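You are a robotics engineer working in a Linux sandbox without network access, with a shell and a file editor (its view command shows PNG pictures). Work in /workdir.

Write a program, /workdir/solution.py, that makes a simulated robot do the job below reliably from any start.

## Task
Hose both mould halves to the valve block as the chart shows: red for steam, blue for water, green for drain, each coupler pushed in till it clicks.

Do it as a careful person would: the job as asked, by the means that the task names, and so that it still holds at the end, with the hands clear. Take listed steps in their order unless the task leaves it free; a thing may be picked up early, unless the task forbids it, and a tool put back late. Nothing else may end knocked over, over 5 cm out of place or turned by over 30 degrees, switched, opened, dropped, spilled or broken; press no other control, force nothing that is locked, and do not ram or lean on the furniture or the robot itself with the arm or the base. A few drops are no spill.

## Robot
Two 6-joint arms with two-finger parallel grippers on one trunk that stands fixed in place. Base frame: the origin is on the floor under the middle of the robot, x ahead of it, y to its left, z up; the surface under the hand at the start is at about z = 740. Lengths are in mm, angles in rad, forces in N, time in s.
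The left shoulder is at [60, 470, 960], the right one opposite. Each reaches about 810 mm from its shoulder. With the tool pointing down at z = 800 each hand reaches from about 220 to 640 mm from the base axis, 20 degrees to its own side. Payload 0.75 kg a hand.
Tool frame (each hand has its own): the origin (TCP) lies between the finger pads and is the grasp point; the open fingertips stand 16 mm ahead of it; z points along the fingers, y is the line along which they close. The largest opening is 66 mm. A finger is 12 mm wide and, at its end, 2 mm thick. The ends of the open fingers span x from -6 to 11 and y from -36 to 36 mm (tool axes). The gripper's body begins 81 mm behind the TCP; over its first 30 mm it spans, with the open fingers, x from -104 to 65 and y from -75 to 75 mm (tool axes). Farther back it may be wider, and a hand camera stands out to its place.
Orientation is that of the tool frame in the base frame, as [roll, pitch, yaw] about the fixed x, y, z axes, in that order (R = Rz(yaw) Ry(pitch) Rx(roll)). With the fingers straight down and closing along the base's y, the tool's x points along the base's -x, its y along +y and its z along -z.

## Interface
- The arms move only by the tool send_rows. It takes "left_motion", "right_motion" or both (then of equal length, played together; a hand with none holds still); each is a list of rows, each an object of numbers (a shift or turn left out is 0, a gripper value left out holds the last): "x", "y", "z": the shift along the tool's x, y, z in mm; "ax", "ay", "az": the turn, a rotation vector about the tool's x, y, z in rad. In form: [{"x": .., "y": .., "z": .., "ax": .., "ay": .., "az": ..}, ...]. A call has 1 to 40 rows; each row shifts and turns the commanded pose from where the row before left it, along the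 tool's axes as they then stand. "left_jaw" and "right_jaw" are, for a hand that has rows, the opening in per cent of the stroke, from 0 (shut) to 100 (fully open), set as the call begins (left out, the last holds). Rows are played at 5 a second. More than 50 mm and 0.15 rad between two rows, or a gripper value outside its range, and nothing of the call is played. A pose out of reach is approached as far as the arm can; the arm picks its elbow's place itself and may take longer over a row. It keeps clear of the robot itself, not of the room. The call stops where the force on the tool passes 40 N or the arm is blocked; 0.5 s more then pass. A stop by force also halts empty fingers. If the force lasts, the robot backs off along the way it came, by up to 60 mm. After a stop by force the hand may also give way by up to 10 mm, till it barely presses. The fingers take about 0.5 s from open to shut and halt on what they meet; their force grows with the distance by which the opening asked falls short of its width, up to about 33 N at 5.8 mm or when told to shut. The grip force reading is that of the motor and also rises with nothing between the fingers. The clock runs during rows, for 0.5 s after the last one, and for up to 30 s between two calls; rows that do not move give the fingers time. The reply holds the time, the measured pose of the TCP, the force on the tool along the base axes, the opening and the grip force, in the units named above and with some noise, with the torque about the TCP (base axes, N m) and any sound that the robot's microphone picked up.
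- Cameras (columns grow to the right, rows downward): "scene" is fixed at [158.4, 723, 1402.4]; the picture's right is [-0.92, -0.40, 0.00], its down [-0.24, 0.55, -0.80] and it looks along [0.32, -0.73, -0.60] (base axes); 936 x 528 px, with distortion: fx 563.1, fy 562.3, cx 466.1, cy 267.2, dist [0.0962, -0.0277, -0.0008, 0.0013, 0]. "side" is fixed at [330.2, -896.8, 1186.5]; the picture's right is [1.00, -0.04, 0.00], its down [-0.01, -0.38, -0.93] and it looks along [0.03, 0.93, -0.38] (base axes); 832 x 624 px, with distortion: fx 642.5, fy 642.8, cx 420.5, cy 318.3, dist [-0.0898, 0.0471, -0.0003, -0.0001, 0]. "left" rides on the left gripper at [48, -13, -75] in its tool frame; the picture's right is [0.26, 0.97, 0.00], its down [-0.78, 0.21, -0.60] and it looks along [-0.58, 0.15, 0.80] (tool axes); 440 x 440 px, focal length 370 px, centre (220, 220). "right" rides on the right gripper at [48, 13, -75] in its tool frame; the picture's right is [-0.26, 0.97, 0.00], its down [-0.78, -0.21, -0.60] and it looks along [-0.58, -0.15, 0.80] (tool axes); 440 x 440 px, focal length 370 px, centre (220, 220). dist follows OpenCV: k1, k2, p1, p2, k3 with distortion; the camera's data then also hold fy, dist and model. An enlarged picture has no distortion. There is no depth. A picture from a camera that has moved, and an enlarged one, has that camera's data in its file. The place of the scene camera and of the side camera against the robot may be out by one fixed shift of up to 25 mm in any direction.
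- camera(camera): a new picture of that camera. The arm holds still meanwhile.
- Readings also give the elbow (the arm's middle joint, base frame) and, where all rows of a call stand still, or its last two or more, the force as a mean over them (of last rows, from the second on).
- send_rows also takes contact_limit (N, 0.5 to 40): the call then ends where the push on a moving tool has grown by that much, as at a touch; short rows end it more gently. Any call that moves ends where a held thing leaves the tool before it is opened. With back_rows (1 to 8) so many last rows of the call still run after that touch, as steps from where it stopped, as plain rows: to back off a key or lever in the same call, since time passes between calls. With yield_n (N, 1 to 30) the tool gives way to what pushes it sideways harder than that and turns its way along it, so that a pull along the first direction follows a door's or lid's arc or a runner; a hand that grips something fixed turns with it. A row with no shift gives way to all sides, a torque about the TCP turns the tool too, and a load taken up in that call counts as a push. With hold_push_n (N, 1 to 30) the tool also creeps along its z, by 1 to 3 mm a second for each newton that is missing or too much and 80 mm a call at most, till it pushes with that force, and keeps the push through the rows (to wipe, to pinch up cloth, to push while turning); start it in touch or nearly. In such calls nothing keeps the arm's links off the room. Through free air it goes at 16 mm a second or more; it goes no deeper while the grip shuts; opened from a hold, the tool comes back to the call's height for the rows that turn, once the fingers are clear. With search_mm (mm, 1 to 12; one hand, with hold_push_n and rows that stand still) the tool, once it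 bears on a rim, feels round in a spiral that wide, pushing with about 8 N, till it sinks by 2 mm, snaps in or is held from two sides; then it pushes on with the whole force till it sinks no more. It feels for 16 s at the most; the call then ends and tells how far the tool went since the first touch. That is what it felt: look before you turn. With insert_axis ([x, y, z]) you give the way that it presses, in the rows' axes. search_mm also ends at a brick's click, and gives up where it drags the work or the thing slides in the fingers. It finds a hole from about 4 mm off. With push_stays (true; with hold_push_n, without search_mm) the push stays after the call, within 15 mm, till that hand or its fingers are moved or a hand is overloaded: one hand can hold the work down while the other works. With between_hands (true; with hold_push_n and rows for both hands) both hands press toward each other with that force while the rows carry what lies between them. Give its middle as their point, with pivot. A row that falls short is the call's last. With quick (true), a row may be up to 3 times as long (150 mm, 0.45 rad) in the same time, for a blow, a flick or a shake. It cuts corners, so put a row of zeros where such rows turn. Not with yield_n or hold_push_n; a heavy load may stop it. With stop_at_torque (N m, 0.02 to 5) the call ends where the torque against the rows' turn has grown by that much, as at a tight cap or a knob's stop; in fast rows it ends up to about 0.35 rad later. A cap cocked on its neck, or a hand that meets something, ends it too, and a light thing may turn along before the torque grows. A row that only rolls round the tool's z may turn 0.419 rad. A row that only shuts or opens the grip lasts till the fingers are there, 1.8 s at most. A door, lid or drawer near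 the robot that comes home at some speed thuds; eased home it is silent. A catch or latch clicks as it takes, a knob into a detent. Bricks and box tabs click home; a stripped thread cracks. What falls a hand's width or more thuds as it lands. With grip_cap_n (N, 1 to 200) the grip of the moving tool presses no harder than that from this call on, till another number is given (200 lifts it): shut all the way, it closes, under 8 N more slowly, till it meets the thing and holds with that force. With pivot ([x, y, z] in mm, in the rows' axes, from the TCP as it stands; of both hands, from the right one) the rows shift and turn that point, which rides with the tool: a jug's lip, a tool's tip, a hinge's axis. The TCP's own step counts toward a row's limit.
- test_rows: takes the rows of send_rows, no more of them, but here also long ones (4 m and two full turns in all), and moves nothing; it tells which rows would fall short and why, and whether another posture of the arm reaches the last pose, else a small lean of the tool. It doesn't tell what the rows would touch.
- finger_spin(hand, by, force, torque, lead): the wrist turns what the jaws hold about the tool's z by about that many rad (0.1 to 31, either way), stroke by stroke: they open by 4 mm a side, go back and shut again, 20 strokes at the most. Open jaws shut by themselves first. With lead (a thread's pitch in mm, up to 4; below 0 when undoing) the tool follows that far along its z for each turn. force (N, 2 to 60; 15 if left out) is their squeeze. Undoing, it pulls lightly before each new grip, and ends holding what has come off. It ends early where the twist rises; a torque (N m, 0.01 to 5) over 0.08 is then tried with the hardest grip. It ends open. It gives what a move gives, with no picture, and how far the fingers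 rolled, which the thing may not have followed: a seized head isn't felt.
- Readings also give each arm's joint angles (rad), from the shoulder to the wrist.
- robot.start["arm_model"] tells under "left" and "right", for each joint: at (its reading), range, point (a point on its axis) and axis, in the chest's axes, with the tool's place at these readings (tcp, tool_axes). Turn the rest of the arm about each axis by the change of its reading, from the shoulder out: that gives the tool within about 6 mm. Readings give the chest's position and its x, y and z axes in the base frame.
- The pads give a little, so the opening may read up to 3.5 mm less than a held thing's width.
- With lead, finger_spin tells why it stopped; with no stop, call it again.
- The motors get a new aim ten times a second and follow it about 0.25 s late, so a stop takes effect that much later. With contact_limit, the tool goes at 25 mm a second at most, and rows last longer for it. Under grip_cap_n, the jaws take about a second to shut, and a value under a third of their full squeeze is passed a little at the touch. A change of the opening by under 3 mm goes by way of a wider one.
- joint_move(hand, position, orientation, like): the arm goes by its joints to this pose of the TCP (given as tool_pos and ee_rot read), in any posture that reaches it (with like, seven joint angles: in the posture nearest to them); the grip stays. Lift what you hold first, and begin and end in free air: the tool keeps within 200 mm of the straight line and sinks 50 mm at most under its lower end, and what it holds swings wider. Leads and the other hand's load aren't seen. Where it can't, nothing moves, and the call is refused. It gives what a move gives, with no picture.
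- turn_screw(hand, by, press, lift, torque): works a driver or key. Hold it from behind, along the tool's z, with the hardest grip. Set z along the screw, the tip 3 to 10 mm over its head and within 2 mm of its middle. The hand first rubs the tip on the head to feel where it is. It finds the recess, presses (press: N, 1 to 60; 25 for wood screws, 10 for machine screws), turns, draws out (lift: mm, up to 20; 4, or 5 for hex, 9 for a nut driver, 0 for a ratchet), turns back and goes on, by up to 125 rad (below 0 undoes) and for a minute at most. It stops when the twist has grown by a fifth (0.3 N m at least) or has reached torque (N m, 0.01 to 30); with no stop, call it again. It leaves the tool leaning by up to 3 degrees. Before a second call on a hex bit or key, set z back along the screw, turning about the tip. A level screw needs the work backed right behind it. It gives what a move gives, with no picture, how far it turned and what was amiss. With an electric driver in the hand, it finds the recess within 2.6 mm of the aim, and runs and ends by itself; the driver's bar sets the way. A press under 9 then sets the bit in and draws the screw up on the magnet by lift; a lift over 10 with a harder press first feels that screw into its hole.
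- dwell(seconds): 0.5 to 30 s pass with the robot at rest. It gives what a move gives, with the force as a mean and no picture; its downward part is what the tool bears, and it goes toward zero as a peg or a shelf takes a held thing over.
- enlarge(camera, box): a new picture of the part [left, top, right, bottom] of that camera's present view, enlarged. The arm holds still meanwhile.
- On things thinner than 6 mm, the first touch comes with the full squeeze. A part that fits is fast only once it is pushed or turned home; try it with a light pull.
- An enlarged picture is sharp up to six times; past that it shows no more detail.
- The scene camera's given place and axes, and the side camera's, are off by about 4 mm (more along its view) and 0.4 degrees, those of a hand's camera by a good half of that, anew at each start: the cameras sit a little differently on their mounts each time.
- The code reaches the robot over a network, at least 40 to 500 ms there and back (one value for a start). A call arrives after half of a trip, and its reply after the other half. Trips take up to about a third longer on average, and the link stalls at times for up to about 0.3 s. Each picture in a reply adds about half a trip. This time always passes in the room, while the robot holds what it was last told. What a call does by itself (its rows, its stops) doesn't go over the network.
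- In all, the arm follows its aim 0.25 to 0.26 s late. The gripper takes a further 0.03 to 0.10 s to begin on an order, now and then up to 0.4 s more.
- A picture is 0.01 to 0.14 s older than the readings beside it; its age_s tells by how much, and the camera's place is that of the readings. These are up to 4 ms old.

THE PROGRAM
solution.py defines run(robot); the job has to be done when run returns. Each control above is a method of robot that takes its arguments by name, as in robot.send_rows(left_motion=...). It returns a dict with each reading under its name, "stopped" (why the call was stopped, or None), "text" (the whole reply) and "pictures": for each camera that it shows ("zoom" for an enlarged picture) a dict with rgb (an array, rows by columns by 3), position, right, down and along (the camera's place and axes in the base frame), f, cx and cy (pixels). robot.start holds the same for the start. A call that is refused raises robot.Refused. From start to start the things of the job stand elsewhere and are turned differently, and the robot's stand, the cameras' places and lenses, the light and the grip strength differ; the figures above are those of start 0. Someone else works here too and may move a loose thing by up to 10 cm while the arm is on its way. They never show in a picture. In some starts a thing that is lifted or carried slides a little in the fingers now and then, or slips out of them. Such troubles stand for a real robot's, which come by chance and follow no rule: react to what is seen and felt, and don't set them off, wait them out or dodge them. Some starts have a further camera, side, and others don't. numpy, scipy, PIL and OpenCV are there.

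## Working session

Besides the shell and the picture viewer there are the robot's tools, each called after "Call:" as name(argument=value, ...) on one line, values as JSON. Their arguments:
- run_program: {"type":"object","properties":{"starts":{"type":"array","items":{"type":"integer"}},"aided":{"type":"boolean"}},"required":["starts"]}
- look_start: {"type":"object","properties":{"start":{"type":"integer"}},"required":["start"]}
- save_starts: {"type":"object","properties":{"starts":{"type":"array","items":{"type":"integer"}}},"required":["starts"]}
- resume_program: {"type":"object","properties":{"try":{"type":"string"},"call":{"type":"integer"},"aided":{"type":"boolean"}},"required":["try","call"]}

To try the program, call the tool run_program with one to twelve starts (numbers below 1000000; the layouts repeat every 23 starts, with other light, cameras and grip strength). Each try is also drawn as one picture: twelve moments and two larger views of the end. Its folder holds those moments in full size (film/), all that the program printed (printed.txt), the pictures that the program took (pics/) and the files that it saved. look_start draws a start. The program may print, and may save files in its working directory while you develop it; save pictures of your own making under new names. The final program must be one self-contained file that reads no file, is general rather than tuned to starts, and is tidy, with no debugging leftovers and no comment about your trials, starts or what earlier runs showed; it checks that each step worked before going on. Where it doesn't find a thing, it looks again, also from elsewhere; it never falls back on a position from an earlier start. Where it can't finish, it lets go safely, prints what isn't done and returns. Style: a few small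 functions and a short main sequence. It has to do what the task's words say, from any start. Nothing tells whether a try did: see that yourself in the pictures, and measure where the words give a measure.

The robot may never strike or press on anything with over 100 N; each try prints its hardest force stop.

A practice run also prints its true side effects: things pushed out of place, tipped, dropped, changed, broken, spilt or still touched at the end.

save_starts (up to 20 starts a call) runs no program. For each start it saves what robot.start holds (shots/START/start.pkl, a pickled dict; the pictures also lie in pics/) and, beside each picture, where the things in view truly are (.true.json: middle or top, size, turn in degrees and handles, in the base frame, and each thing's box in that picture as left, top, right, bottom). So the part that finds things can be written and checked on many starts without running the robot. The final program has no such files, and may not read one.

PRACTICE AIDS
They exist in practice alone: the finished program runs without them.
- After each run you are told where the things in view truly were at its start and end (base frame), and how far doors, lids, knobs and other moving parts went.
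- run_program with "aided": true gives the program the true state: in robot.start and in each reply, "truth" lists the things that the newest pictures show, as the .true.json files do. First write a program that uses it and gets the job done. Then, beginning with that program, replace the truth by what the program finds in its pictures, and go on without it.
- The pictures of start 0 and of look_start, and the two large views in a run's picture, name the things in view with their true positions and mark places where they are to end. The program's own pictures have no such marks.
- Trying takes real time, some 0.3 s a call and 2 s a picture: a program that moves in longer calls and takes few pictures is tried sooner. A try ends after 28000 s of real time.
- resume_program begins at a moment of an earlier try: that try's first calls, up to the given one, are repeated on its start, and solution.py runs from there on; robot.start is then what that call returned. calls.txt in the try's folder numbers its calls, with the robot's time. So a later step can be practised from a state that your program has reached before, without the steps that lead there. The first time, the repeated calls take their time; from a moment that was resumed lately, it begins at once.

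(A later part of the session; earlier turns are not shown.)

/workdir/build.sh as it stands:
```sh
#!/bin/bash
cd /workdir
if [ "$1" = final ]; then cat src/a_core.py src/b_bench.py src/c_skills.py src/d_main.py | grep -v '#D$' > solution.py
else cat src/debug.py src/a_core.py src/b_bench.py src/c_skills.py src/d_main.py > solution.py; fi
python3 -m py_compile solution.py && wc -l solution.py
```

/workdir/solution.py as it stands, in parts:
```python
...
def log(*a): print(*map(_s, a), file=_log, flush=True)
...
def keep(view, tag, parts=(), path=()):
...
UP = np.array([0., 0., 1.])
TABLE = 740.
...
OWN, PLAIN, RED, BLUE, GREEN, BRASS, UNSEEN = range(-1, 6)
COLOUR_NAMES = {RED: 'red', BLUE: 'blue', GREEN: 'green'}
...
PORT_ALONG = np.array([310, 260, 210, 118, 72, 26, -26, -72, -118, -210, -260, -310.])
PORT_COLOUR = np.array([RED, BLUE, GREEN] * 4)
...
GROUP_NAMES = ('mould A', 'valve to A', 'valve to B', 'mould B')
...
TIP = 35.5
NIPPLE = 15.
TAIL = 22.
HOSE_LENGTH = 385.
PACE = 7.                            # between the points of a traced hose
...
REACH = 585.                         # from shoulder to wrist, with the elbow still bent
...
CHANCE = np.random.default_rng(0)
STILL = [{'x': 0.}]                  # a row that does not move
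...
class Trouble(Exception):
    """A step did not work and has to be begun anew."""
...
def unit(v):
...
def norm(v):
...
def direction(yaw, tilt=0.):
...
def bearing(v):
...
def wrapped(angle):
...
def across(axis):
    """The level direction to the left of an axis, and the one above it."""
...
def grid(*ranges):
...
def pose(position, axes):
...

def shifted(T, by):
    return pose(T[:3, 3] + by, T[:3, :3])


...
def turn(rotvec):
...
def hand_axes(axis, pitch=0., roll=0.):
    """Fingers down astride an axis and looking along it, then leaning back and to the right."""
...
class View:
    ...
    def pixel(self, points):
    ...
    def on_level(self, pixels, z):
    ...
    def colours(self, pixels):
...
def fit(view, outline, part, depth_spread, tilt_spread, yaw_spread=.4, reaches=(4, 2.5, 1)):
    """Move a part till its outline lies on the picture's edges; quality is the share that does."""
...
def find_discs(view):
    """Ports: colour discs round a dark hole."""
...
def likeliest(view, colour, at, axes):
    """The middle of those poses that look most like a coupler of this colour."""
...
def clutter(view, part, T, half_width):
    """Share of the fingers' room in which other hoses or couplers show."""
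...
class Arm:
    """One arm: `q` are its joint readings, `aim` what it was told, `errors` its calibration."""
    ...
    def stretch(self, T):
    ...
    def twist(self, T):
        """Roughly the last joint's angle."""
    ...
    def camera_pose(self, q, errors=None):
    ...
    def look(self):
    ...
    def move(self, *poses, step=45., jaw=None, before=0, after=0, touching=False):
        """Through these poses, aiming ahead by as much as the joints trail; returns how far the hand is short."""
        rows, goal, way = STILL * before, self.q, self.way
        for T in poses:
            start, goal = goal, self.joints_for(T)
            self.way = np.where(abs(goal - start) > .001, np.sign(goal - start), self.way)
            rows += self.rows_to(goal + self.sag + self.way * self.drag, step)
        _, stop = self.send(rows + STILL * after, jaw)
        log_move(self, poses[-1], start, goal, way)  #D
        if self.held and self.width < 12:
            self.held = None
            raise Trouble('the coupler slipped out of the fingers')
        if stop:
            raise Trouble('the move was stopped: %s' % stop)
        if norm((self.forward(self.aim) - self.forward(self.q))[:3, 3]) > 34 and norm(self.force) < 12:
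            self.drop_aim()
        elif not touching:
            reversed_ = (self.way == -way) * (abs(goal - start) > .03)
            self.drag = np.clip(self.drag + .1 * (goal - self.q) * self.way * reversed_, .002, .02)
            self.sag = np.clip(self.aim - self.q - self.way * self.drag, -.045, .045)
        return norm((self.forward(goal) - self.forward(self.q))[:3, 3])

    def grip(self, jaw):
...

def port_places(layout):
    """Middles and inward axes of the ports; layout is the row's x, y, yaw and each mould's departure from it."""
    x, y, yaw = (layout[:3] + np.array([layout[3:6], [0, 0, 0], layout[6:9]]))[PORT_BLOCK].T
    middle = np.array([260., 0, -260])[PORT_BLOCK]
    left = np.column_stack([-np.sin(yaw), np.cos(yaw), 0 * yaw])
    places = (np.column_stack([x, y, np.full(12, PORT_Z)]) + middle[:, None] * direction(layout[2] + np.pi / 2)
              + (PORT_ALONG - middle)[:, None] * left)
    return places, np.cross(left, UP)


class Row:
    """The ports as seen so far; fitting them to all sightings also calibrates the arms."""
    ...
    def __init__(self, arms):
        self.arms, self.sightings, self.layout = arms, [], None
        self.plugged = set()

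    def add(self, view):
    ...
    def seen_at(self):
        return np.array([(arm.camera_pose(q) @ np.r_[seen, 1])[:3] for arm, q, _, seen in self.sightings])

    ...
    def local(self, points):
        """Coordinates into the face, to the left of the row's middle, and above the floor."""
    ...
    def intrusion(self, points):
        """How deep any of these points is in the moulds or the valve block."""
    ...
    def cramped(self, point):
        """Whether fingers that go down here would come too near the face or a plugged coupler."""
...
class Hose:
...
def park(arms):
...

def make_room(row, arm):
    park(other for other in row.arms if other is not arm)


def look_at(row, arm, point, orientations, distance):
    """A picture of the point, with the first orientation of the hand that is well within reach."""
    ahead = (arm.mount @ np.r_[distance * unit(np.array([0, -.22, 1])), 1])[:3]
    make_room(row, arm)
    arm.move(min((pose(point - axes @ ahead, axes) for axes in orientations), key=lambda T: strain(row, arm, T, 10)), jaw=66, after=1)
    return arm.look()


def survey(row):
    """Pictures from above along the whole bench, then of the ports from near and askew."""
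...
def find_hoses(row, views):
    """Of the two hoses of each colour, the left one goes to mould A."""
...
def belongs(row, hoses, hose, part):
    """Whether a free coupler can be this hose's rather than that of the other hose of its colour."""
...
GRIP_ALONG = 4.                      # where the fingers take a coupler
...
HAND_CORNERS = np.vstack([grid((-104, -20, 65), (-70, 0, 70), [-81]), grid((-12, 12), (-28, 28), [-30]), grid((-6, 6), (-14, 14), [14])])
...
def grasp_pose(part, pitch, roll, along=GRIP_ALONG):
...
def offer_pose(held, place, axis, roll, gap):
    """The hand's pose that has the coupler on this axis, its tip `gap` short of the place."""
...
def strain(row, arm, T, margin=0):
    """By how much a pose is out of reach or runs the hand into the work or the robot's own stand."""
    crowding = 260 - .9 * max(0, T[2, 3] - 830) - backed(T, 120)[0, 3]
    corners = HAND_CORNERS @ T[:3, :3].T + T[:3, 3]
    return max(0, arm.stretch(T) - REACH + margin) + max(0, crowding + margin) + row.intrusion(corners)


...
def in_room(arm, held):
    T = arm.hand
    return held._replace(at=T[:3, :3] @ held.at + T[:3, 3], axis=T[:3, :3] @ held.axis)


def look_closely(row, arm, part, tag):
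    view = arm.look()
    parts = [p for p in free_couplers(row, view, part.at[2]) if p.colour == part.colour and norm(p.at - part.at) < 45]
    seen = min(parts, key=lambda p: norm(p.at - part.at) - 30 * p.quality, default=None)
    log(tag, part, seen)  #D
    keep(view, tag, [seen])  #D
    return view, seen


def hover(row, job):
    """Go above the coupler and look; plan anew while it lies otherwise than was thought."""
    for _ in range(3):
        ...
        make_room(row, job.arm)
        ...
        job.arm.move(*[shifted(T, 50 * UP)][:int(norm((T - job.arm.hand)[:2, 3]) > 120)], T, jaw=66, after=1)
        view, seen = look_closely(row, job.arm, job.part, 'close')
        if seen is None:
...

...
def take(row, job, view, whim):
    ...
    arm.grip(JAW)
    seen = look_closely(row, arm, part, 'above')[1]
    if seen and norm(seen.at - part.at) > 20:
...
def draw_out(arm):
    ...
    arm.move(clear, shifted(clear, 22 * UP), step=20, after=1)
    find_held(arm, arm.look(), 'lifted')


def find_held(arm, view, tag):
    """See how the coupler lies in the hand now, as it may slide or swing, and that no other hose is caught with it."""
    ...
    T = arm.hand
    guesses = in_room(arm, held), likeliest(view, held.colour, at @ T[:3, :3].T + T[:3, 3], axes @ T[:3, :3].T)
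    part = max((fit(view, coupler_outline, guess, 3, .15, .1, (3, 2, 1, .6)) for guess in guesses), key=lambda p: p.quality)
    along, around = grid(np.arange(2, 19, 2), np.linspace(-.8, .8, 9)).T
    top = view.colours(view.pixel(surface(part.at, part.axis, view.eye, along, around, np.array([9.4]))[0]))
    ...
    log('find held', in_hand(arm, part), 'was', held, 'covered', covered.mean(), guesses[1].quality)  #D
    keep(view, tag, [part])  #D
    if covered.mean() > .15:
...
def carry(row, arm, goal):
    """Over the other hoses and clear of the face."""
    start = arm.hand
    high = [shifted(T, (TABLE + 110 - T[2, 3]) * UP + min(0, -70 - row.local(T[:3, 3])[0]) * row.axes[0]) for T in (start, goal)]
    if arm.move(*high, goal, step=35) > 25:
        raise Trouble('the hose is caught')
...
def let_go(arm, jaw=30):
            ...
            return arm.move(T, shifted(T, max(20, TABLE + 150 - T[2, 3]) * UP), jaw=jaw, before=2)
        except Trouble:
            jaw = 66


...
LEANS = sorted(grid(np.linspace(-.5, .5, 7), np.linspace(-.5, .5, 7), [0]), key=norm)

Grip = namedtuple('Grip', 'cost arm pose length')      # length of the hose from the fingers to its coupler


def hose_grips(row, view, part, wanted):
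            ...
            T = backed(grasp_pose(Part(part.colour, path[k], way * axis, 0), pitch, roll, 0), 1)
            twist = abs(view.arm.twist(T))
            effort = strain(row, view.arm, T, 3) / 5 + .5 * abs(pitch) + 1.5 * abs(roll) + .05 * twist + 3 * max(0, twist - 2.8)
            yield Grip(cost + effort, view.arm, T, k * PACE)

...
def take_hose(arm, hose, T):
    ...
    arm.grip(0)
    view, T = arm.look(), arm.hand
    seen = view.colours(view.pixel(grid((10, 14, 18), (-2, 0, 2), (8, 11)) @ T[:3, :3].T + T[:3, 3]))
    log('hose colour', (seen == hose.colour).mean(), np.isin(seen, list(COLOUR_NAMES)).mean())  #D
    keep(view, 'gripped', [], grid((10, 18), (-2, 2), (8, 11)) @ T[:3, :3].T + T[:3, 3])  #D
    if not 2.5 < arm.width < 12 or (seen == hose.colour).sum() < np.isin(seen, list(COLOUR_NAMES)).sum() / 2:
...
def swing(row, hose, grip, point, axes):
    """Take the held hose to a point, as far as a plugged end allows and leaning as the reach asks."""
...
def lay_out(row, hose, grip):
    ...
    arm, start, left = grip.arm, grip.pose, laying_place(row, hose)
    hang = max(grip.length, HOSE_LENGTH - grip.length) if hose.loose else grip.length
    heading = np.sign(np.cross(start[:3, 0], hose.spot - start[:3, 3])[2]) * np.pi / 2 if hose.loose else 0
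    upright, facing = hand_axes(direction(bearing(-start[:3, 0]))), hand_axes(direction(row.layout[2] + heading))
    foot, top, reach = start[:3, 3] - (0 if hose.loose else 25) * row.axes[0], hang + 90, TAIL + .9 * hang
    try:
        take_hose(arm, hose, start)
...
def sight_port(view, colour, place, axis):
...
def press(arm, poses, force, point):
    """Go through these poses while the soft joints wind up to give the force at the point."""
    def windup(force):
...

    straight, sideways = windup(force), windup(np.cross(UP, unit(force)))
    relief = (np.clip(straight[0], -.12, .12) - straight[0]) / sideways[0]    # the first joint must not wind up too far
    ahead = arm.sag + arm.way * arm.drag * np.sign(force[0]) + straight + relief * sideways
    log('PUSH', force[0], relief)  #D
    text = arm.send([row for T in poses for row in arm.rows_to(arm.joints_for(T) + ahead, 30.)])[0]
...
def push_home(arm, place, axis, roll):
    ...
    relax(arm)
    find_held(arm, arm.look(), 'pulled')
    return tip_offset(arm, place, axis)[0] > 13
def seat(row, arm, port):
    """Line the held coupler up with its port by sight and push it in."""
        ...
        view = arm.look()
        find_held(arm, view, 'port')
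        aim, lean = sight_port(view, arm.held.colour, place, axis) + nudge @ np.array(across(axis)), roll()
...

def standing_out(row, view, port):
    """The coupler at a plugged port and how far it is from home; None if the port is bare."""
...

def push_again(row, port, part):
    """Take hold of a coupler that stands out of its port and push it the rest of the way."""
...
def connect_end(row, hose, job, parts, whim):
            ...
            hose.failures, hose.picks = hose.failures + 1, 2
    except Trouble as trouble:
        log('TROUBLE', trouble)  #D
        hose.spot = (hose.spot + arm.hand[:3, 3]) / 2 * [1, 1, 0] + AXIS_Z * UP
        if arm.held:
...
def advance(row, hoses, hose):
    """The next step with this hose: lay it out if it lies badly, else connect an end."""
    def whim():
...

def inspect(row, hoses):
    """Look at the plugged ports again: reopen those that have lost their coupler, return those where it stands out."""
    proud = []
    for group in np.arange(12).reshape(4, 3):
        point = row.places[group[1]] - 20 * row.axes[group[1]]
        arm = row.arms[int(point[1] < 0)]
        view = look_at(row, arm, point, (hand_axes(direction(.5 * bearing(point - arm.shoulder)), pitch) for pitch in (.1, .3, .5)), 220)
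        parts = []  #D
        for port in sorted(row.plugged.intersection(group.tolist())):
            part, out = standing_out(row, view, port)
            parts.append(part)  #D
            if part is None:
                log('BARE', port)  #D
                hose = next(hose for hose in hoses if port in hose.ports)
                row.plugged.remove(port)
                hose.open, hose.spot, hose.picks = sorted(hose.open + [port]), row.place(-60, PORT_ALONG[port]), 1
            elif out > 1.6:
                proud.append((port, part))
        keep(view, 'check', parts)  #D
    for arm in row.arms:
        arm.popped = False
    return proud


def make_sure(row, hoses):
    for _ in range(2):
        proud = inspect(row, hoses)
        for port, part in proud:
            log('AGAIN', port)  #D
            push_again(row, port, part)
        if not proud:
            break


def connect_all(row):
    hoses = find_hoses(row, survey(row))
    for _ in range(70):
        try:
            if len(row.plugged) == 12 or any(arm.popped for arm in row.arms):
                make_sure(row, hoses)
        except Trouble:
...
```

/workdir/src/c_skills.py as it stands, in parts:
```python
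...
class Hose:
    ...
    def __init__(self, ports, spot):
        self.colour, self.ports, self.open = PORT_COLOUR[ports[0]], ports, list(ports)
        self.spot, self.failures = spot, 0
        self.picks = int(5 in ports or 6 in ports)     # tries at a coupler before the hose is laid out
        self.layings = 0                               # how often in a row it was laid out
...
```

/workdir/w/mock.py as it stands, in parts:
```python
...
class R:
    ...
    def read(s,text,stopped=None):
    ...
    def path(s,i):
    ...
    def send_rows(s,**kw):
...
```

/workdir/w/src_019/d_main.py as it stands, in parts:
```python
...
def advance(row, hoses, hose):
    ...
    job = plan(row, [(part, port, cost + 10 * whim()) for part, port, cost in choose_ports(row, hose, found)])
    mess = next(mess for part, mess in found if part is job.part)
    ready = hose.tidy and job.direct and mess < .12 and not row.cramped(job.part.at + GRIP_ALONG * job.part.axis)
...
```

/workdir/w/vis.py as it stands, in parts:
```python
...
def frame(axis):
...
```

View /workdir/w/s.jpg

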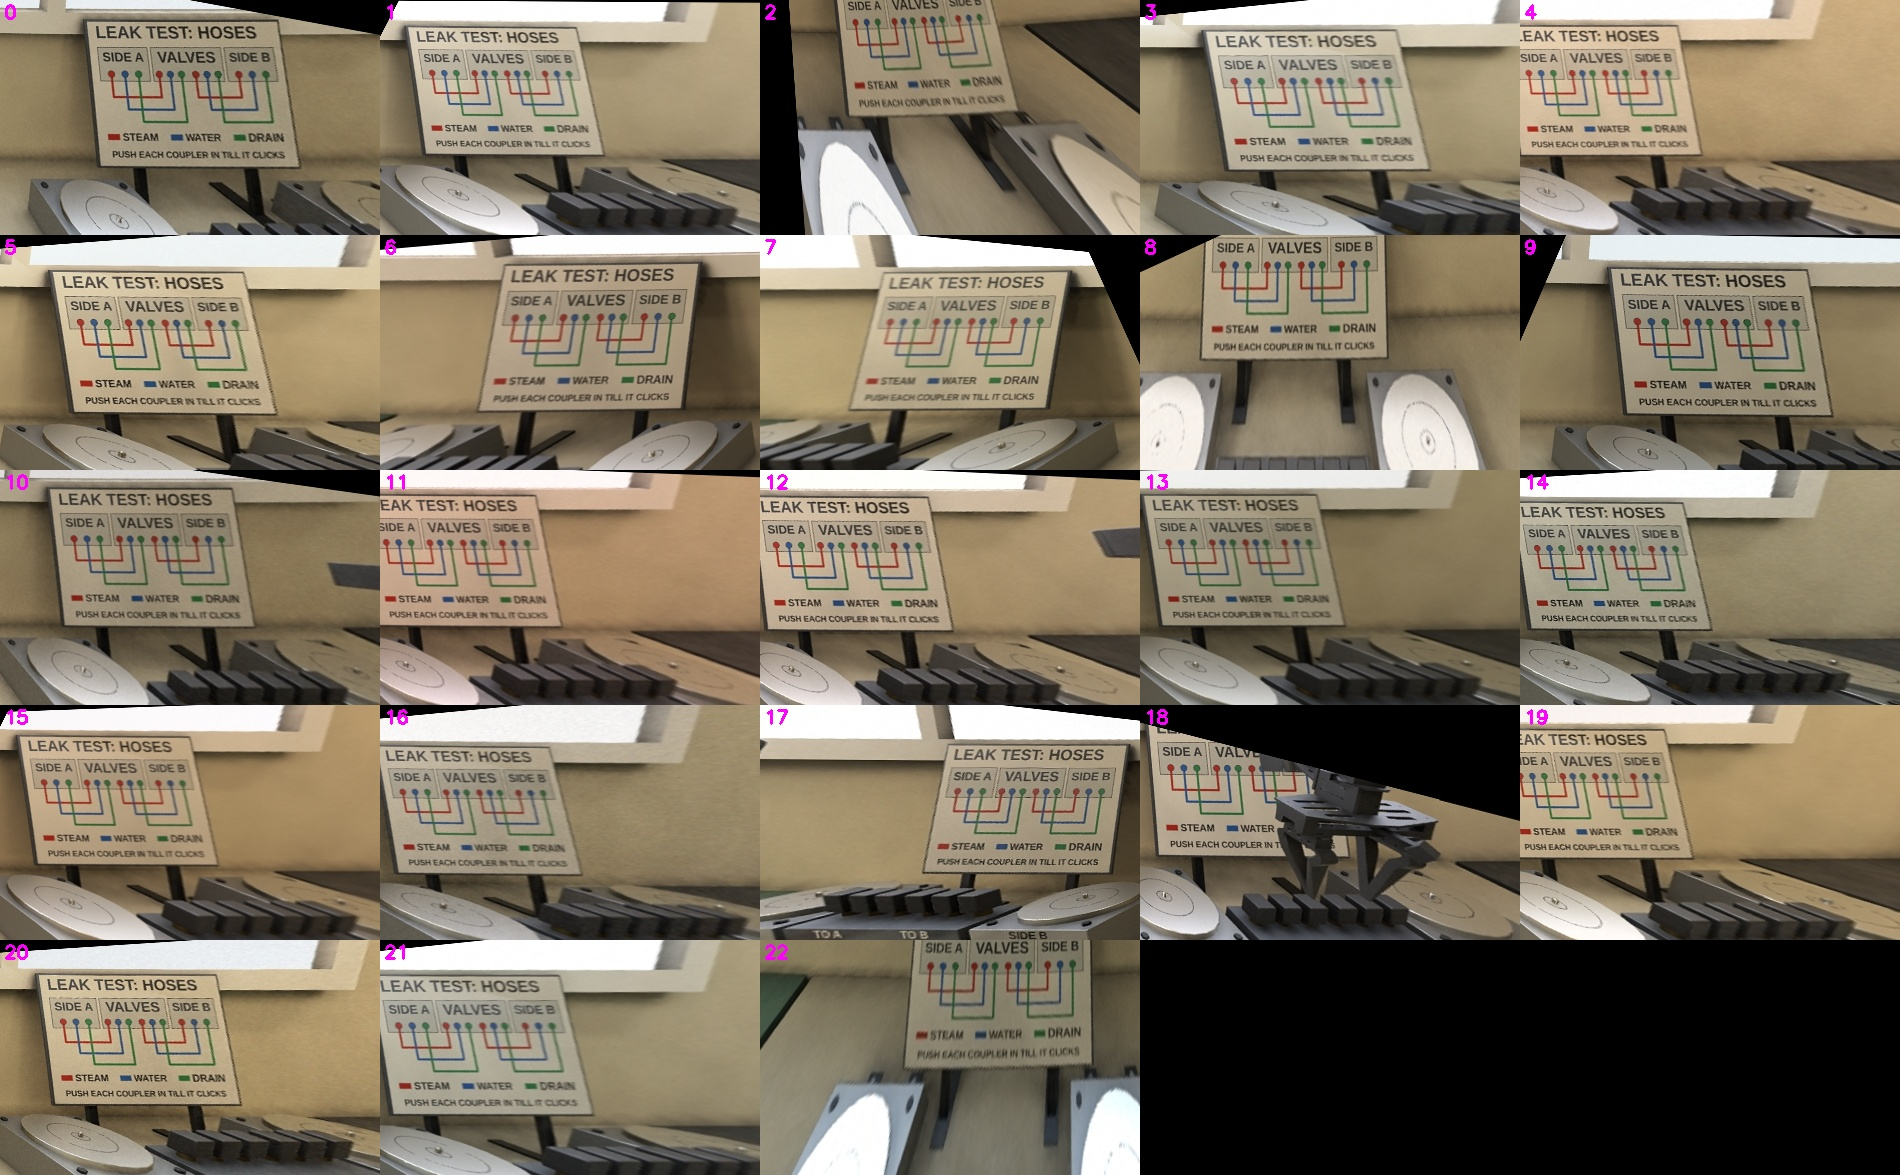

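```bash
cd /workdir; head -c 700 runs/020_start122/calls.txt; echo; grep -c snap runs/020_start122/calls.txt; ls runs/020_start122/pics | tail -5; which black autopep8 yapf flake8 pycodestyle; python3 - <<'E'
def sub(path, old, new, count=1):
    s=open(path).read()
    assert s.count(old)==count, (path, old, s.count(old))
    open(path,'w').write(s.replace(old,new))
def between(path, start, end, new):
    s=open(path).read(); i=s.index(start); j=s.index(end,i) if end else len(s)
    open(path,'w').write(s[:i]+new+s[j:])
A,B,C,D=['src/%s.py'%n for n in('a_core','b_bench','c_skills','d_main')]
sub(A,"[:3, 3]) > 34 and norm","[:3, 3]) > 48 and norm")
sub(C,"""    hang = max(grip.length, HOSE_LENGTH - grip.length) if hose.loose else grip.length
    heading = np.sign(np.cross(start[:3, 0], hose.spot - start[:3, 3])[2]) * np.pi / 2 if hose.loose else 0
    upright, facing = hand_axes(direction(bearing(-start[:3, 0]))), hand_axes(direction(row.layout[2] + heading))
    foot, top, reach = start[:3, 3] - (0 if hose.loose else 25) * row.axes[0], hang + 90, TAIL + .9 * hang
""","""    near = min(grip.length, HOSE_LENGTH - grip.length)
    hang = HOSE_LENGTH - near if hose.loose else near
    yaw = bearing(-start[:3, 0])
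    askew = np.clip(wrapped(yaw - bearing(hose.spot - start[:3, 3])), -2.2, 2.2) if hose.loose else 0
    upright, facing = hand_axes(direction(yaw)), hand_axes(direction(row.layout[2] + askew))
    foot, top, reach = start[:3, 3] - (0 if hose.loose else 25) * row.axes[0], hang + 90, TAIL + .9 * near
""")
sub(C,"""    straight, sideways = windup(force), windup(np.cross(UP, unit(force)))
    relief = (np.clip(straight[0], -.12, .12) - straight[0]) / sideways[0]    # the first joint must not wind up too far
    ahead = arm.sag + arm.way * arm.drag * np.sign(force[0]) + straight + relief * sideways
""","""    ahead = arm.sag + arm.way * arm.drag * np.sign(force[0]) + windup(force)
    sideways = windup(np.cross(UP, unit(force)))
    relief = (np.clip(ahead[0], -.128, .128) - ahead[0]) / sideways[0]    # the first joint must not wind up too far
    ahead += np.clip(relief, -12, 12) * sideways
""")
sub(C,"def look_closely(row, arm, part, tag):","def look_closely(row, arm, part):")
sub(C,"    log(tag, part, seen)  #D\n    keep(view, tag, [seen])  #D","    log('close', part, seen)  #D\n    keep(view, 'close', [seen])  #D")
sub(C,"job.part, 'close')","job.part)"); sub(C,"part, 'above')[1]","part)[1]")
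sub(C,"def find_held(arm, view, tag):","def find_held(arm, view):"); sub(C,"keep(view, tag, [part])","keep(view, 'held', [part])")
sub(C,", 'lifted')",")"); sub(C,", 'pulled')",")"); sub(C,"view, 'port')","view)")
sub(B,"        self.plugged = set()\n","        self.plugged = set()\n")
between(D,"def inspect(row, hoses):",None,'''def inspect(row, hoses):
    """Look at the plugged ports again, note how far each coupler stands out and reopen the bare ones."""
    row.seats = {}
    for group in np.arange(12).reshape(4, 3).tolist():
        point = row.places[group[1]] - 20 * row.axes[group[1]]
        arm = row.arms[int(point[1] < 0)]
        heading = direction(.5 * bearing(point - arm.shoulder))
        view = look_at(row, arm, point, (hand_axes(heading, pitch) for pitch in (.1, .3, .5)), 220)
        for port in sorted(row.plugged.intersection(group)):
            if not bare(view, row.places[port]):
                row.seats[port] = standing_out(row, view, port)
                continue
            log('BARE', port)  #D
            hose = next(hose for hose in hoses if port in hose.ports)
            row.plugged.remove(port)
            hose.open, hose.spot, hose.picks = sorted(hose.open + [port]), row.place(-60, PORT_ALONG[port]), 1
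        keep(view, 'check', [row.seats[port].part for port in group if port in row.seats])  #D
    for arm in row.arms:
        arm.popped = False


def make_sure(row, hoses):
    """Push home the couplers that stand out, and look again."""
    inspect(row, hoses)
    for tolerance in (1.5, LOOSE_SEAT):
        proud = [port for port, seat in row.seats.items() if seat.out > tolerance]
        for port in proud:
            log('AGAIN', port)  #D
            with suppress(Trouble):
                push_again(row, port, row.seats[port].part)
        if proud:
            inspect(row, hoses)


def connect_all(row):
    hoses = find_hoses(row, survey(row))
    for _ in range(70):
        hose = None
        try:
            if len(row.plugged) == 12 or any(arm.popped for arm in row.arms):
                make_sure(row, hoses)
            waiting = [hose for hose in hoses if hose.open and hose.failures < 12]
            if not waiting:
                return
            hose = min(waiting, key=lambda hose: hose.failures // 6)
            advance(row, hoses, hose)
        except (Trouble, ValueError) as trouble:
            log('FAILED', hose and hose.open, trouble)  #D
            if hose:
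                hose.failures += 1
                print('%s: %s.' % (port_name(hose.ports[0]), trouble))


def report(row):
    for port in range(12):
        if port not in row.plugged:
            print('Not done: %s is not connected.' % port_name(port))
        elif port in row.seats and row.seats[port].out > LOOSE_SEAT:
            print('Not done: %s is not fully home.' % port_name(port))


def run(robot):
    row = Row([Arm(robot, 'left'), Arm(robot, 'right')])
    try:
        connect_all(row)
    except (Trouble, robot.Refused) as trouble:
        print('Stopped early: %s.' % trouble)
    for arm in row.arms:
        with suppress(Trouble, robot.Refused):
            park([arm])
    report(row)
''')
between(C,"def standing_out(row, view, port):","def push_again",'''Seat = namedtuple('Seat', 'part out')                  # a plugged coupler and how far it is from home
LOOSE_SEAT = 2.5


def bare(view, place):
    """Whether the hole of the port at this place is to be seen."""
    return any(norm(np.cross(unit(disc.at - view.eye), place - view.eye)) < 10 for disc in find_discs(view))


def standing_out(row, view, port):
    colour, place, axis = PORT_COLOUR[port], row.places[port], row.axes[port]
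    home = place - (TIP - NIPPLE) * axis
    along, aside = grid(np.arange(-4, 15), np.arange(-3, 4)).T
    at = home - np.outer(along, axis) + np.outer(aside, across(axis)[0])
    guess = likeliest(view, colour, at, np.tile(axis, (len(at), 1)))
    part = fit(view, coupler_outline, guess, .05, .01, .01, (3, 2, 1))
    out = (sight_port(view, colour, place, axis) - part.at) @ axis - (TIP - NIPPLE)
    log('CHECK', port, out, (home - part.at) @ axis, guess.quality, part)  #D
    return Seat(part, out if part.quality > .3 else 0)


''')
sub(B,"        self.plugged = set()\n","        self.plugged, self.seats = set(), {}\n")
sub(B,"def port_places(layout):","""def port_name(port):
    return '%s at %s' % (COLOUR_NAMES[PORT_COLOUR[port]], GROUP_NAMES[port // 3])


def port_places(layout):""")
sub(D,"    except Trouble as trouble:\n        log('TROUBLE', trouble)  #D\n","    except Trouble:\n        import sys; log('TROUBLE', sys.exc_info()[1])  #D\n")
sub(A,"raise Trouble('the move was stopped: %s' % stop)","raise Trouble('a move was stopped')")
E
./build.sh final; awk 'length>120 {print NR": "length": "$0}' solution.py
```

```text
1 2.8 s send_rows
2 2.9 s camera
3 3.0 s camera
4 4.9 s send_rows
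5 5.0 s camera
6 5.1 s camera
7 7.0 s send_rows
8 7.1 s camera
9 7.2 s camera
10 9.2 s send_rows
11 9.3 s camera
12 9.4 s camera
13 11.9 s send_rows
14 12.0 s camera
15 12.1 s camera
16 14.2 s send_rows
17 14.3 s camera
18 14.4 s camera
19 17.6 s send_rows
20 20.0 s send_rows
21 20.0 s camera
22 22.2 s send_rows
23 22.3 s camera
24 23.4 s send_rows
25 24.2 s send_rows
26 25.0 s send_rows
27 26.1 s send_rows
28 26.2 s camera
29 27.2 s send_rows
30 28.4 s send_rows
31 29.6 s send_rows
32 31.1 s send_rows
33 31.2 s camera
34 34.8 s send_rows
35 36.5 s send_rows
36 40.1 s send_rows
37 43.3 s send_rows
38 43.4 s camera
39 45.4 s se
0
673_left.png
675_left.json
675_left.png
678_right.json
678_right.png
1279 solution.py
162: 124:         profile = sum(hue[:, k, None] * ndimage.map_coordinates(self.image[..., k], [lines[..., 1], lines[..., 0]], order=1)
168: 136:         good = (top > .008) & (peak > 0) & (peak < len(steps) - 1) & (abs(found - len(self.label) / 2) < len(self.label) / 2 - 4).all(1)
254: 123:                      + ~np.isin(seen, (PLAIN, BRASS, colour)) @ np.maximum(.4 * weight, 0) for colour in COLOUR_NAMES], -1)
285: 124:     spots = np.unique((view.on_level(pixels[near[0] & near[1] & (pixel_size < 1.6)], level)[:, :2] / 3).round(), axis=0) * 3
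325: 124:     points = grid(np.linspace(-9, 9, 5), np.linspace(-half_width, half_width, 9), (16, 4, -8, -20)) @ T[:3, :3].T + T[:3, 3]
411: 121:         read = pose(reply[self.side + '_tool_pos'], Rotation.from_euler('xyz', reply[self.side + '_ee_rot']).as_matrix())
515: 136:         guesses = [np.r_[np.median(points[:, 0]), y, yaw, np.zeros(6)] for y in range(-400, 400, 10) for yaw in (-.3, -.15, 0, .15, .3)]
532: 131:                 errors += [((model * ratio - seen[use])[:, :2] / (.15 + .001 * seen[use, 2:])).ravel(), (ratio.ravel() - 1) / .015]
536: 137:         x = least_squares(misfit, np.r_[self.arms[0].errors, self.arms[1].errors, self.layout], x_scale=spread, max_nfev=20, xtol=1e-4).x
568: 127:         return into > -45 and abs(left) < 385 or into > -62 and any(abs(left - PORT_ALONG[port]) < 32 for port in self.plugged)
601: 124:     reply = arms[0].robot.send_rows(**{arm.side + '_motion': (own + STILL * count)[:count] for arm, own in zip(arms, rows)})
623: 134:     arm.move(min((pose(point - axes @ ahead, axes) for axes in orientations), key=lambda T: strain(row, arm, T, 10)), jaw=66, after=1)
723: 129:         found += [(part, clutter(view, part, grasp_pose(part, .35, 0), 18)) for part in parts if belongs(row, hoses, hose, part)]
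725: 121:         found = [pair for k, pair in enumerate(found) if all(norm(pair[0].at - other.at) > 17 for other, _ in found[:k])]
735: 137: HAND_CORNERS = np.vstack([grid((-104, -20, 65), (-70, 0, 70), [-81]), grid((-12, 12), (-28, 28), [-30]), grid((-6, 6), (-14, 14), [14])])
750: 126:     axes = turn(roll * axis) @ np.column_stack([axis, *across(axis)]) @ np.array([held.axis, left, np.cross(held.axis, left)])
838: 138:         clutter(view, part, grasp_pose(part, job.pitch, *option), 18) + .3 * abs(option[0]) + .01 * abs(option[1] - GRIP_ALONG) + whim()))
894: 124:     part = max((fit(view, coupler_outline, guess, 3, .15, .1, (3, 2, 1, .6)) for guess in guesses), key=lambda p: p.quality)
911: 129:     high = [shifted(T, (TABLE + 110 - T[2, 3]) * UP + min(0, -70 - row.local(T[:3, 3])[0]) * row.axes[0]) for T in (start, goal)]
958: 124:         cost = abs(k * PACE - wanted) / 100 + 5 * mess + 1.5 * covered[max(0, k - 6):k + 7].any() + 3 * row.cramped(path[k])
962: 128:             effort = strain(row, view.arm, T, 3) / 5 + .5 * abs(pitch) + 1.5 * abs(roll) + .05 * twist + 3 * max(0, twist - 2.8)
975: 131:     grip = min(grips, key=lambda grip: grip.cost + CHANCE.uniform(0, .05 * hose.failures), default=Grip(np.inf, arm, np.eye(4), 0))
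1002: 124:     short = arm.move(min((pose(point, turn(lean) @ axes) for lean in LEANS), key=lambda T: strain(row, arm, T, 8)), step=25)
1026: 124:             swing(row, hose, grip, row.place(-85 - reach * np.cos(angle), left) + (22 + reach * np.sin(angle)) * UP, facing)
1073: 121:     return press(arm, [offer_pose(arm.held, place, axis, roll + twist, -depth) for twist in twists], force * axis, place)which: no black in (/usr/local/sbin:/usr/local/bin:/usr/sbin:/usr/bin:/sbin:/bin)
which: no autopep8 in (/usr/local/sbin:/usr/local/bin:/usr/sbin:/usr/bin:/sbin:/bin)
which: no yapf in (/usr/local/sbin:/usr/local/bin:/usr/sbin:/usr/bin:/sbin:/bin)
which: no flake8 in (/usr/local/sbin:/usr/local/bin:/usr/sbin:/usr/bin:/sbin:/bin)
which: no pycodestyle in (/usr/local/sbin:/usr/local/bin:/usr/sbin:/usr/bin:/sbin:/bin)
```

```bash
cd /workdir; python3 - <<'E'
def sub(path, old, new, count=1):
    s=open(path).read()
    assert s.count(old)==count, (path, old, s.count(old))
    open(path,'w').write(s.replace(old,new))
A,B,C,D=['src/%s.py'%n for n in('a_core','b_bench','c_skills','d_main')]
sub(C,"np.clip(ahead[0], -.128, .128)","np.clip(ahead[0], -.122, .122)")
sub(C,"    ahead += np.clip(relief, -12, 12) * sideways\n","    ahead += relief * sideways\n")
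sub(A,'''def shifted(T, by):''','''def mapped(T, points):
    """Points given in a pose's own frame."""
    return points @ T[:3, :3].T + T[:3, 3]


def shifted(T, by):''')
sub(A,"""        profile = sum(hue[:, k, None] * ndimage.map_coordinates(self.image[..., k], [lines[..., 1], lines[..., 0]], order=1)
                      for k in range(3))
""","""        where = [lines[..., 1], lines[..., 0]]
        profile = sum(hue[:, k, None] * ndimage.map_coordinates(self.image[..., k], where, order=1) for k in range(3))
""")
sub(A,"""        good = (top > .008) & (peak > 0) & (peak < len(steps) - 1) & (abs(found - len(self.label) / 2) < len(self.label) / 2 - 4).all(1)
""","""        inside = ((found > 4) & (found < len(self.label) - 4)).all(1)
        good = (top > .008) & (peak > 0) & (peak < len(steps) - 1) & inside
""")
sub(A,"""                     + ~np.isin(seen, (PLAIN, BRASS, colour)) @ np.maximum(.4 * weight, 0) for colour in COLOUR_NAMES], -1)
""","""                     + ~np.isin(seen, (PLAIN, BRASS, colour)) @ np.maximum(.4 * weight, 0)
                     for colour in COLOUR_NAMES], -1)
""")
sub(A,"""    spots = np.unique((view.on_level(pixels[near[0] & near[1] & (pixel_size < 1.6)], level)[:, :2] / 3).round(), axis=0) * 3
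""","""    spots = view.on_level(pixels[near[0] & near[1] & (pixel_size < 1.6)], level)[:, :2]
    spots = 3 * np.unique((spots / 3).round(), axis=0)
""")
sub(A,"points = grid(np.linspace(-9, 9, 5), np.linspace(-half_width, half_width, 9), (16, 4, -8, -20)) @ T[:3, :3].T + T[:3, 3]",
      "points = mapped(T, grid(np.linspace(-9, 9, 5), np.linspace(-half_width, half_width, 9), (16, 4, -8, -20)))")
sub(A,"""        read = pose(reply[self.side + '_tool_pos'], Rotation.from_euler('xyz', reply[self.side + '_ee_rot']).as_matrix())
""","""        axes = Rotation.from_euler('xyz', reply[self.side + '_ee_rot']).as_matrix()
        read = pose(reply[self.side + '_tool_pos'], axes)
""")
sub(B,"""        guesses = [np.r_[np.median(points[:, 0]), y, yaw, np.zeros(6)] for y in range(-400, 400, 10) for yaw in (-.3, -.15, 0, .15, .3)]
""","""        guesses = grid([np.median(points[:, 0])], range(-400, 400, 10), (-.3, -.15, 0, .15, .3), *[[0]] * 6)
""")
sub(B,"""                errors += [((model * ratio - seen[use])[:, :2] / (.15 + .001 * seen[use, 2:])).ravel(), (ratio.ravel() - 1) / .015]
""","""                aside = (model * ratio - seen[use])[:, :2] / (.15 + .001 * seen[use, 2:])
                errors += [aside.ravel(), (ratio.ravel() - 1) / .015]
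""")
sub(B,"""        x = least_squares(misfit, np.r_[self.arms[0].errors, self.arms[1].errors, self.layout], x_scale=spread, max_nfev=20, xtol=1e-4).x
""","""        x = np.r_[self.arms[0].errors, self.arms[1].errors, self.layout]
        x = least_squares(misfit, x, x_scale=spread, max_nfev=20, xtol=1e-4).x
""")
sub(B,"""        return into > -45 and abs(left) < 385 or into > -62 and any(abs(left - PORT_ALONG[port]) < 32 for port in self.plugged)
""","""        beside_coupler = any(abs(left - PORT_ALONG[port]) < 32 for port in self.plugged)
        return into > -45 and abs(left) < 385 or into > -62 and beside_coupler
""")
sub(C,"""    reply = arms[0].robot.send_rows(**{arm.side + '_motion': (own + STILL * count)[:count] for arm, own in zip(arms, rows)})
""","""    motions = {arm.side + '_motion': (own + STILL * count)[:count] for arm, own in zip(arms, rows)}
    reply = arms[0].robot.send_rows(**motions)
""")
sub(C,"""    make_room(row, arm)
    arm.move(min((pose(point - axes @ ahead, axes) for axes in orientations), key=lambda T: strain(row, arm, T, 10)), jaw=66, after=1)
""","""    poses = (pose(point - axes @ ahead, axes) for axes in orientations)
    make_room(row, arm)
    arm.move(min(poses, key=lambda T: strain(row, arm, T, 10)), jaw=66, after=1)
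""")
sub(C,"""        found += [(part, clutter(view, part, grasp_pose(part, .35, 0), 18)) for part in parts if belongs(row, hoses, hose, part)]
        found.sort(key=lambda pair: -pair[0].quality)
        found = [pair for k, pair in enumerate(found) if all(norm(pair[0].at - other.at) > 17 for other, _ in found[:k])]
""","""        found += [(part, clutter(view, part, grasp_pose(part, .35, 0), 18))
                  for part in parts if belongs(row, hoses, hose, part)]
        found.sort(key=lambda pair: -pair[0].quality)
        found = [(part, mess) for k, (part, mess) in enumerate(found)
                 if all(norm(part.at - better.at) > 17 for better, _ in found[:k])]
""")
sub(C,"""HAND_CORNERS = np.vstack([grid((-104, -20, 65), (-70, 0, 70), [-81]), grid((-12, 12), (-28, 28), [-30]), grid((-6, 6), (-14, 14), [14])])
""","""HAND_CORNERS = np.vstack([grid((-104, -20, 65), (-70, 0, 70), [-81]), grid((-12, 12), (-28, 28), [-30]),
                          grid((-6, 6), (-14, 14), [14])])
""")
sub(C,"""    axes = turn(roll * axis) @ np.column_stack([axis, *across(axis)]) @ np.array([held.axis, left, np.cross(held.axis, left)])
""","""    coupler_axes = np.array([held.axis, left, np.cross(held.axis, left)])
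    axes = turn(roll * axis) @ np.column_stack([axis, *across(axis)]) @ coupler_axes
""")
sub(C,"""    corners = HAND_CORNERS @ T[:3, :3].T + T[:3, 3]
    return max(0, arm.stretch(T) - REACH + margin) + max(0, crowding + margin) + row.intrusion(corners)
""","""    return max(0, arm.stretch(T) - REACH + margin) + max(0, crowding + margin) + row.intrusion(mapped(T, HAND_CORNERS))
""")
sub(C,"""        clutter(view, part, grasp_pose(part, job.pitch, *option), 18) + .3 * abs(option[0]) + .01 * abs(option[1] - GRIP_ALONG) + whim()))
""","""        clutter(view, part, grasp_pose(part, job.pitch, *option), 18)
        + .3 * abs(option[0]) + .01 * abs(option[1] - GRIP_ALONG) + whim()))
""")
sub(C,"""likeliest(view, held.colour, at @ T[:3, :3].T + T[:3, 3], axes @ T[:3, :3].T)
    part = max((fit(view, coupler_outline, guess, 3, .15, .1, (3, 2, 1, .6)) for guess in guesses), key=lambda p: p.quality)
""","""likeliest(view, held.colour, mapped(T, at), axes @ T[:3, :3].T)
    fits = (fit(view, coupler_outline, guess, 3, .15, .1, (3, 2, 1, .6)) for guess in guesses)
    part = max(fits, key=lambda p: p.quality)
""")
sub(C,"held._replace(at=T[:3, :3] @ held.at + T[:3, 3], axis","held._replace(at=mapped(T, held.at), axis")
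sub(C,"""    start = arm.hand
    high = [shifted(T, (TABLE + 110 - T[2, 3]) * UP + min(0, -70 - row.local(T[:3, 3])[0]) * row.axes[0]) for T in (start, goal)]
""","""    high = [shifted(T, (TABLE + 110 - T[2, 3]) * UP + min(0, -70 - row.local(T[:3, 3])[0]) * row.axes[0])
            for T in (arm.hand, goal)]
""")
sub(C,"""        cost = abs(k * PACE - wanted) / 100 + 5 * mess + 1.5 * covered[max(0, k - 6):k + 7].any() + 3 * row.cramped(path[k])
""","""        crossed = covered[max(0, k - 6):k + 7].any()
        cost = abs(k * PACE - wanted) / 100 + 5 * mess + 1.5 * crossed + 3 * row.cramped(path[k])
""")
sub(C,"""            twist = abs(view.arm.twist(T))
            effort = strain(row, view.arm, T, 3) / 5 + .5 * abs(pitch) + 1.5 * abs(roll) + .05 * twist + 3 * max(0, twist - 2.8)
            yield Grip(cost + effort, view.arm, T, k * PACE)""","""            twist = abs(view.arm.twist(T))
            effort = .5 * abs(pitch) + 1.5 * abs(roll) + .05 * twist + 3 * max(0, twist - 2.8)
            yield Grip(cost + effort + strain(row, view.arm, T, 3) / 5, view.arm, T, k * PACE)""")
sub(C,"""    grip = min(grips, key=lambda grip: grip.cost + CHANCE.uniform(0, .05 * hose.failures), default=Grip(np.inf, arm, np.eye(4), 0))
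    log('HOSE GRIP', arm.side, grip.cost, grip.pose[:3, 3], grip.pose[:3, 2], float(grip.length))  #D
    return grip
""","""    _g = min(grips, key=lambda grip: grip.cost, default=Grip(np.inf, arm, np.eye(4), 0)); log('HOSE GRIP', arm.side, _g.cost, _g.pose[:3, 3], _g.pose[:3, 2], float(_g.length))  #D
    return min(grips, key=lambda grip: grip.cost + CHANCE.uniform(0, .05 * hose.failures), default=NO_GRIP)
""")
sub(C,"""from the fingers to its coupler
""","""from the fingers to its coupler
NO_GRIP = Grip(np.inf, None, None, 0)
""")
sub(C,"""    short = arm.move(min((pose(point, turn(lean) @ axes) for lean in LEANS), key=lambda T: strain(row, arm, T, 8)), step=25)
""","""    poses = (pose(point, turn(lean) @ axes) for lean in LEANS)
    short = arm.move(min(poses, key=lambda T: strain(row, arm, T, 8)), step=25)
""")
sub(C,"""            swing(row, hose, grip, row.place(-85 - reach * np.cos(angle), left) + (22 + reach * np.sin(angle)) * UP, facing)
""","""            below = row.place(-85 - reach * np.cos(angle), left)
            swing(row, hose, grip, below + (22 + reach * np.sin(angle)) * UP, facing)
""")
sub(C,"""    return press(arm, [offer_pose(arm.held, place, axis, roll + twist, -depth) for twist in twists], force * axis, place)
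""","""    poses = [offer_pose(arm.held, place, axis, roll + twist, -depth) for twist in twists]
    return press(arm, poses, force * axis, place)
""")
sub(C,"""    view, T = arm.look(), arm.hand
    seen = view.colours(view.pixel(grid((10, 14, 18), (-2, 0, 2), (8, 11)) @ T[:3, :3].T + T[:3, 3]))
""","""    view = arm.look()
    seen = view.colours(view.pixel(mapped(arm.hand, grid((10, 14, 18), (-2, 0, 2), (8, 11)))))
""")
sub(C,"grid((10, 18), (-2, 2), (8, 11)) @ T[:3, :3].T + T[:3, 3])  #D","mapped(arm.hand, grid((10, 18), (-2, 2), (8, 11))))  #D")
sub(C,"    ahead = (arm.mount @ np.r_[distance * unit(np.array([0, -.22, 1])), 1])[:3]\n","    ahead = mapped(arm.mount, distance * unit(np.array([0, -.22, 1])))\n")
sub(B,"[(arm.camera_pose(q) @ np.r_[seen, 1])[:3] for","[mapped(arm.camera_pose(q), seen) for")
E
./build.sh final; awk 'length>120 {print NR": "length": "$0}' solution.py; for s in 1 2; do python3 w/mock.py $s & done; python3 w/mock.py 3 .3; wait; ./build.sh; python3 w/mock.py 5 .15; cp -r src w/src_021
```

```text
1302 solution.py

ports [0, 1, 2, 3, 4, 5, 6, 7, 8, 9, 10, 11] colours ok True robot t 473 real 22

ports [0, 1, 2, 3, 4, 5, 6, 7, 8, 9, 10, 11] colours ok True robot t 513 real 25
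red at valve to B: the coupler slipped out of the fingers.
blue at valve to B: a move was stopped.
blue at valve to B: the coupler slipped out of the fingers.
blue at valve to B: a move was stopped.
blue at valve to B: a move was stopped.
blue at valve to B: the coupler slipped out of the fingers.
blue at valve to B: a move was stopped.
green at valve to B: another hose is caught in the fingers.
green at valve to B: the coupler is not where it was.
green at valve to B: the coupler is not where it was.
green at valve to B: a move was stopped.
green at mould A: a move was stopped.
green at mould A: a move was stopped.
green at mould A: a move was stopped.
green at mould A: the coupler slipped out of the fingers.
blue at mould A: the fingers closed on 0 mm, which is no coupler.
blue at mould A: a move was stopped.
blue at valve to B: the coupler slipped out of the fingers.

ports [0, 1, 2, 3, 4, 5, 6, 7, 8, 9, 10, 11] colours ok True robot t 1221 real 45
1368 solution.py
red at valve to B: a move was stopped.
red at valve to B: the coupler slipped out of the fingers.
red at valve to B: a move was stopped.
green at valve to B: a move was stopped.
green at mould A: the coupler slipped out of the fingers.
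green at mould A: a move was stopped.
blue at mould A: the coupler slipped out of the fingers.

ports [0, 1, 2, 3, 4, 5, 6, 7, 8, 9, 10, 11] colours ok True robot t 766 real 23
```

```bash
cd /workdir; python3 - <<'E'
def sub(path, old, new, count=1):
    s=open(path).read()
    assert s.count(old)==count, (path, old, s.count(old))
    open(path,'w').write(s.replace(old,new))
A,B,C,D=['src/%s.py'%n for n in('a_core','b_bench','c_skills','d_main')]
sub(C,"        self.spot, self.failures = spot, 0\n","        self.name = '%s hose %s' % (COLOUR_NAMES[self.colour], 'AB'[ports[0] // 6])\n        self.spot, self.failures = spot, 0\n")
sub(D,"(port_name(hose.ports[0]), trouble)","(hose.name, trouble)")
E
./build.sh; python3 w/mock.py 6 .1; rm -r w/src_021; cp -r src w/src_021
```

```text
1369 solution.py
green hose A: the coupler slipped out of the fingers.
blue hose A: the coupler slipped out of the fingers.

ports [0, 1, 2, 3, 4, 5, 6, 7, 8, 9, 10, 11] colours ok True robot t 623 real 18
```

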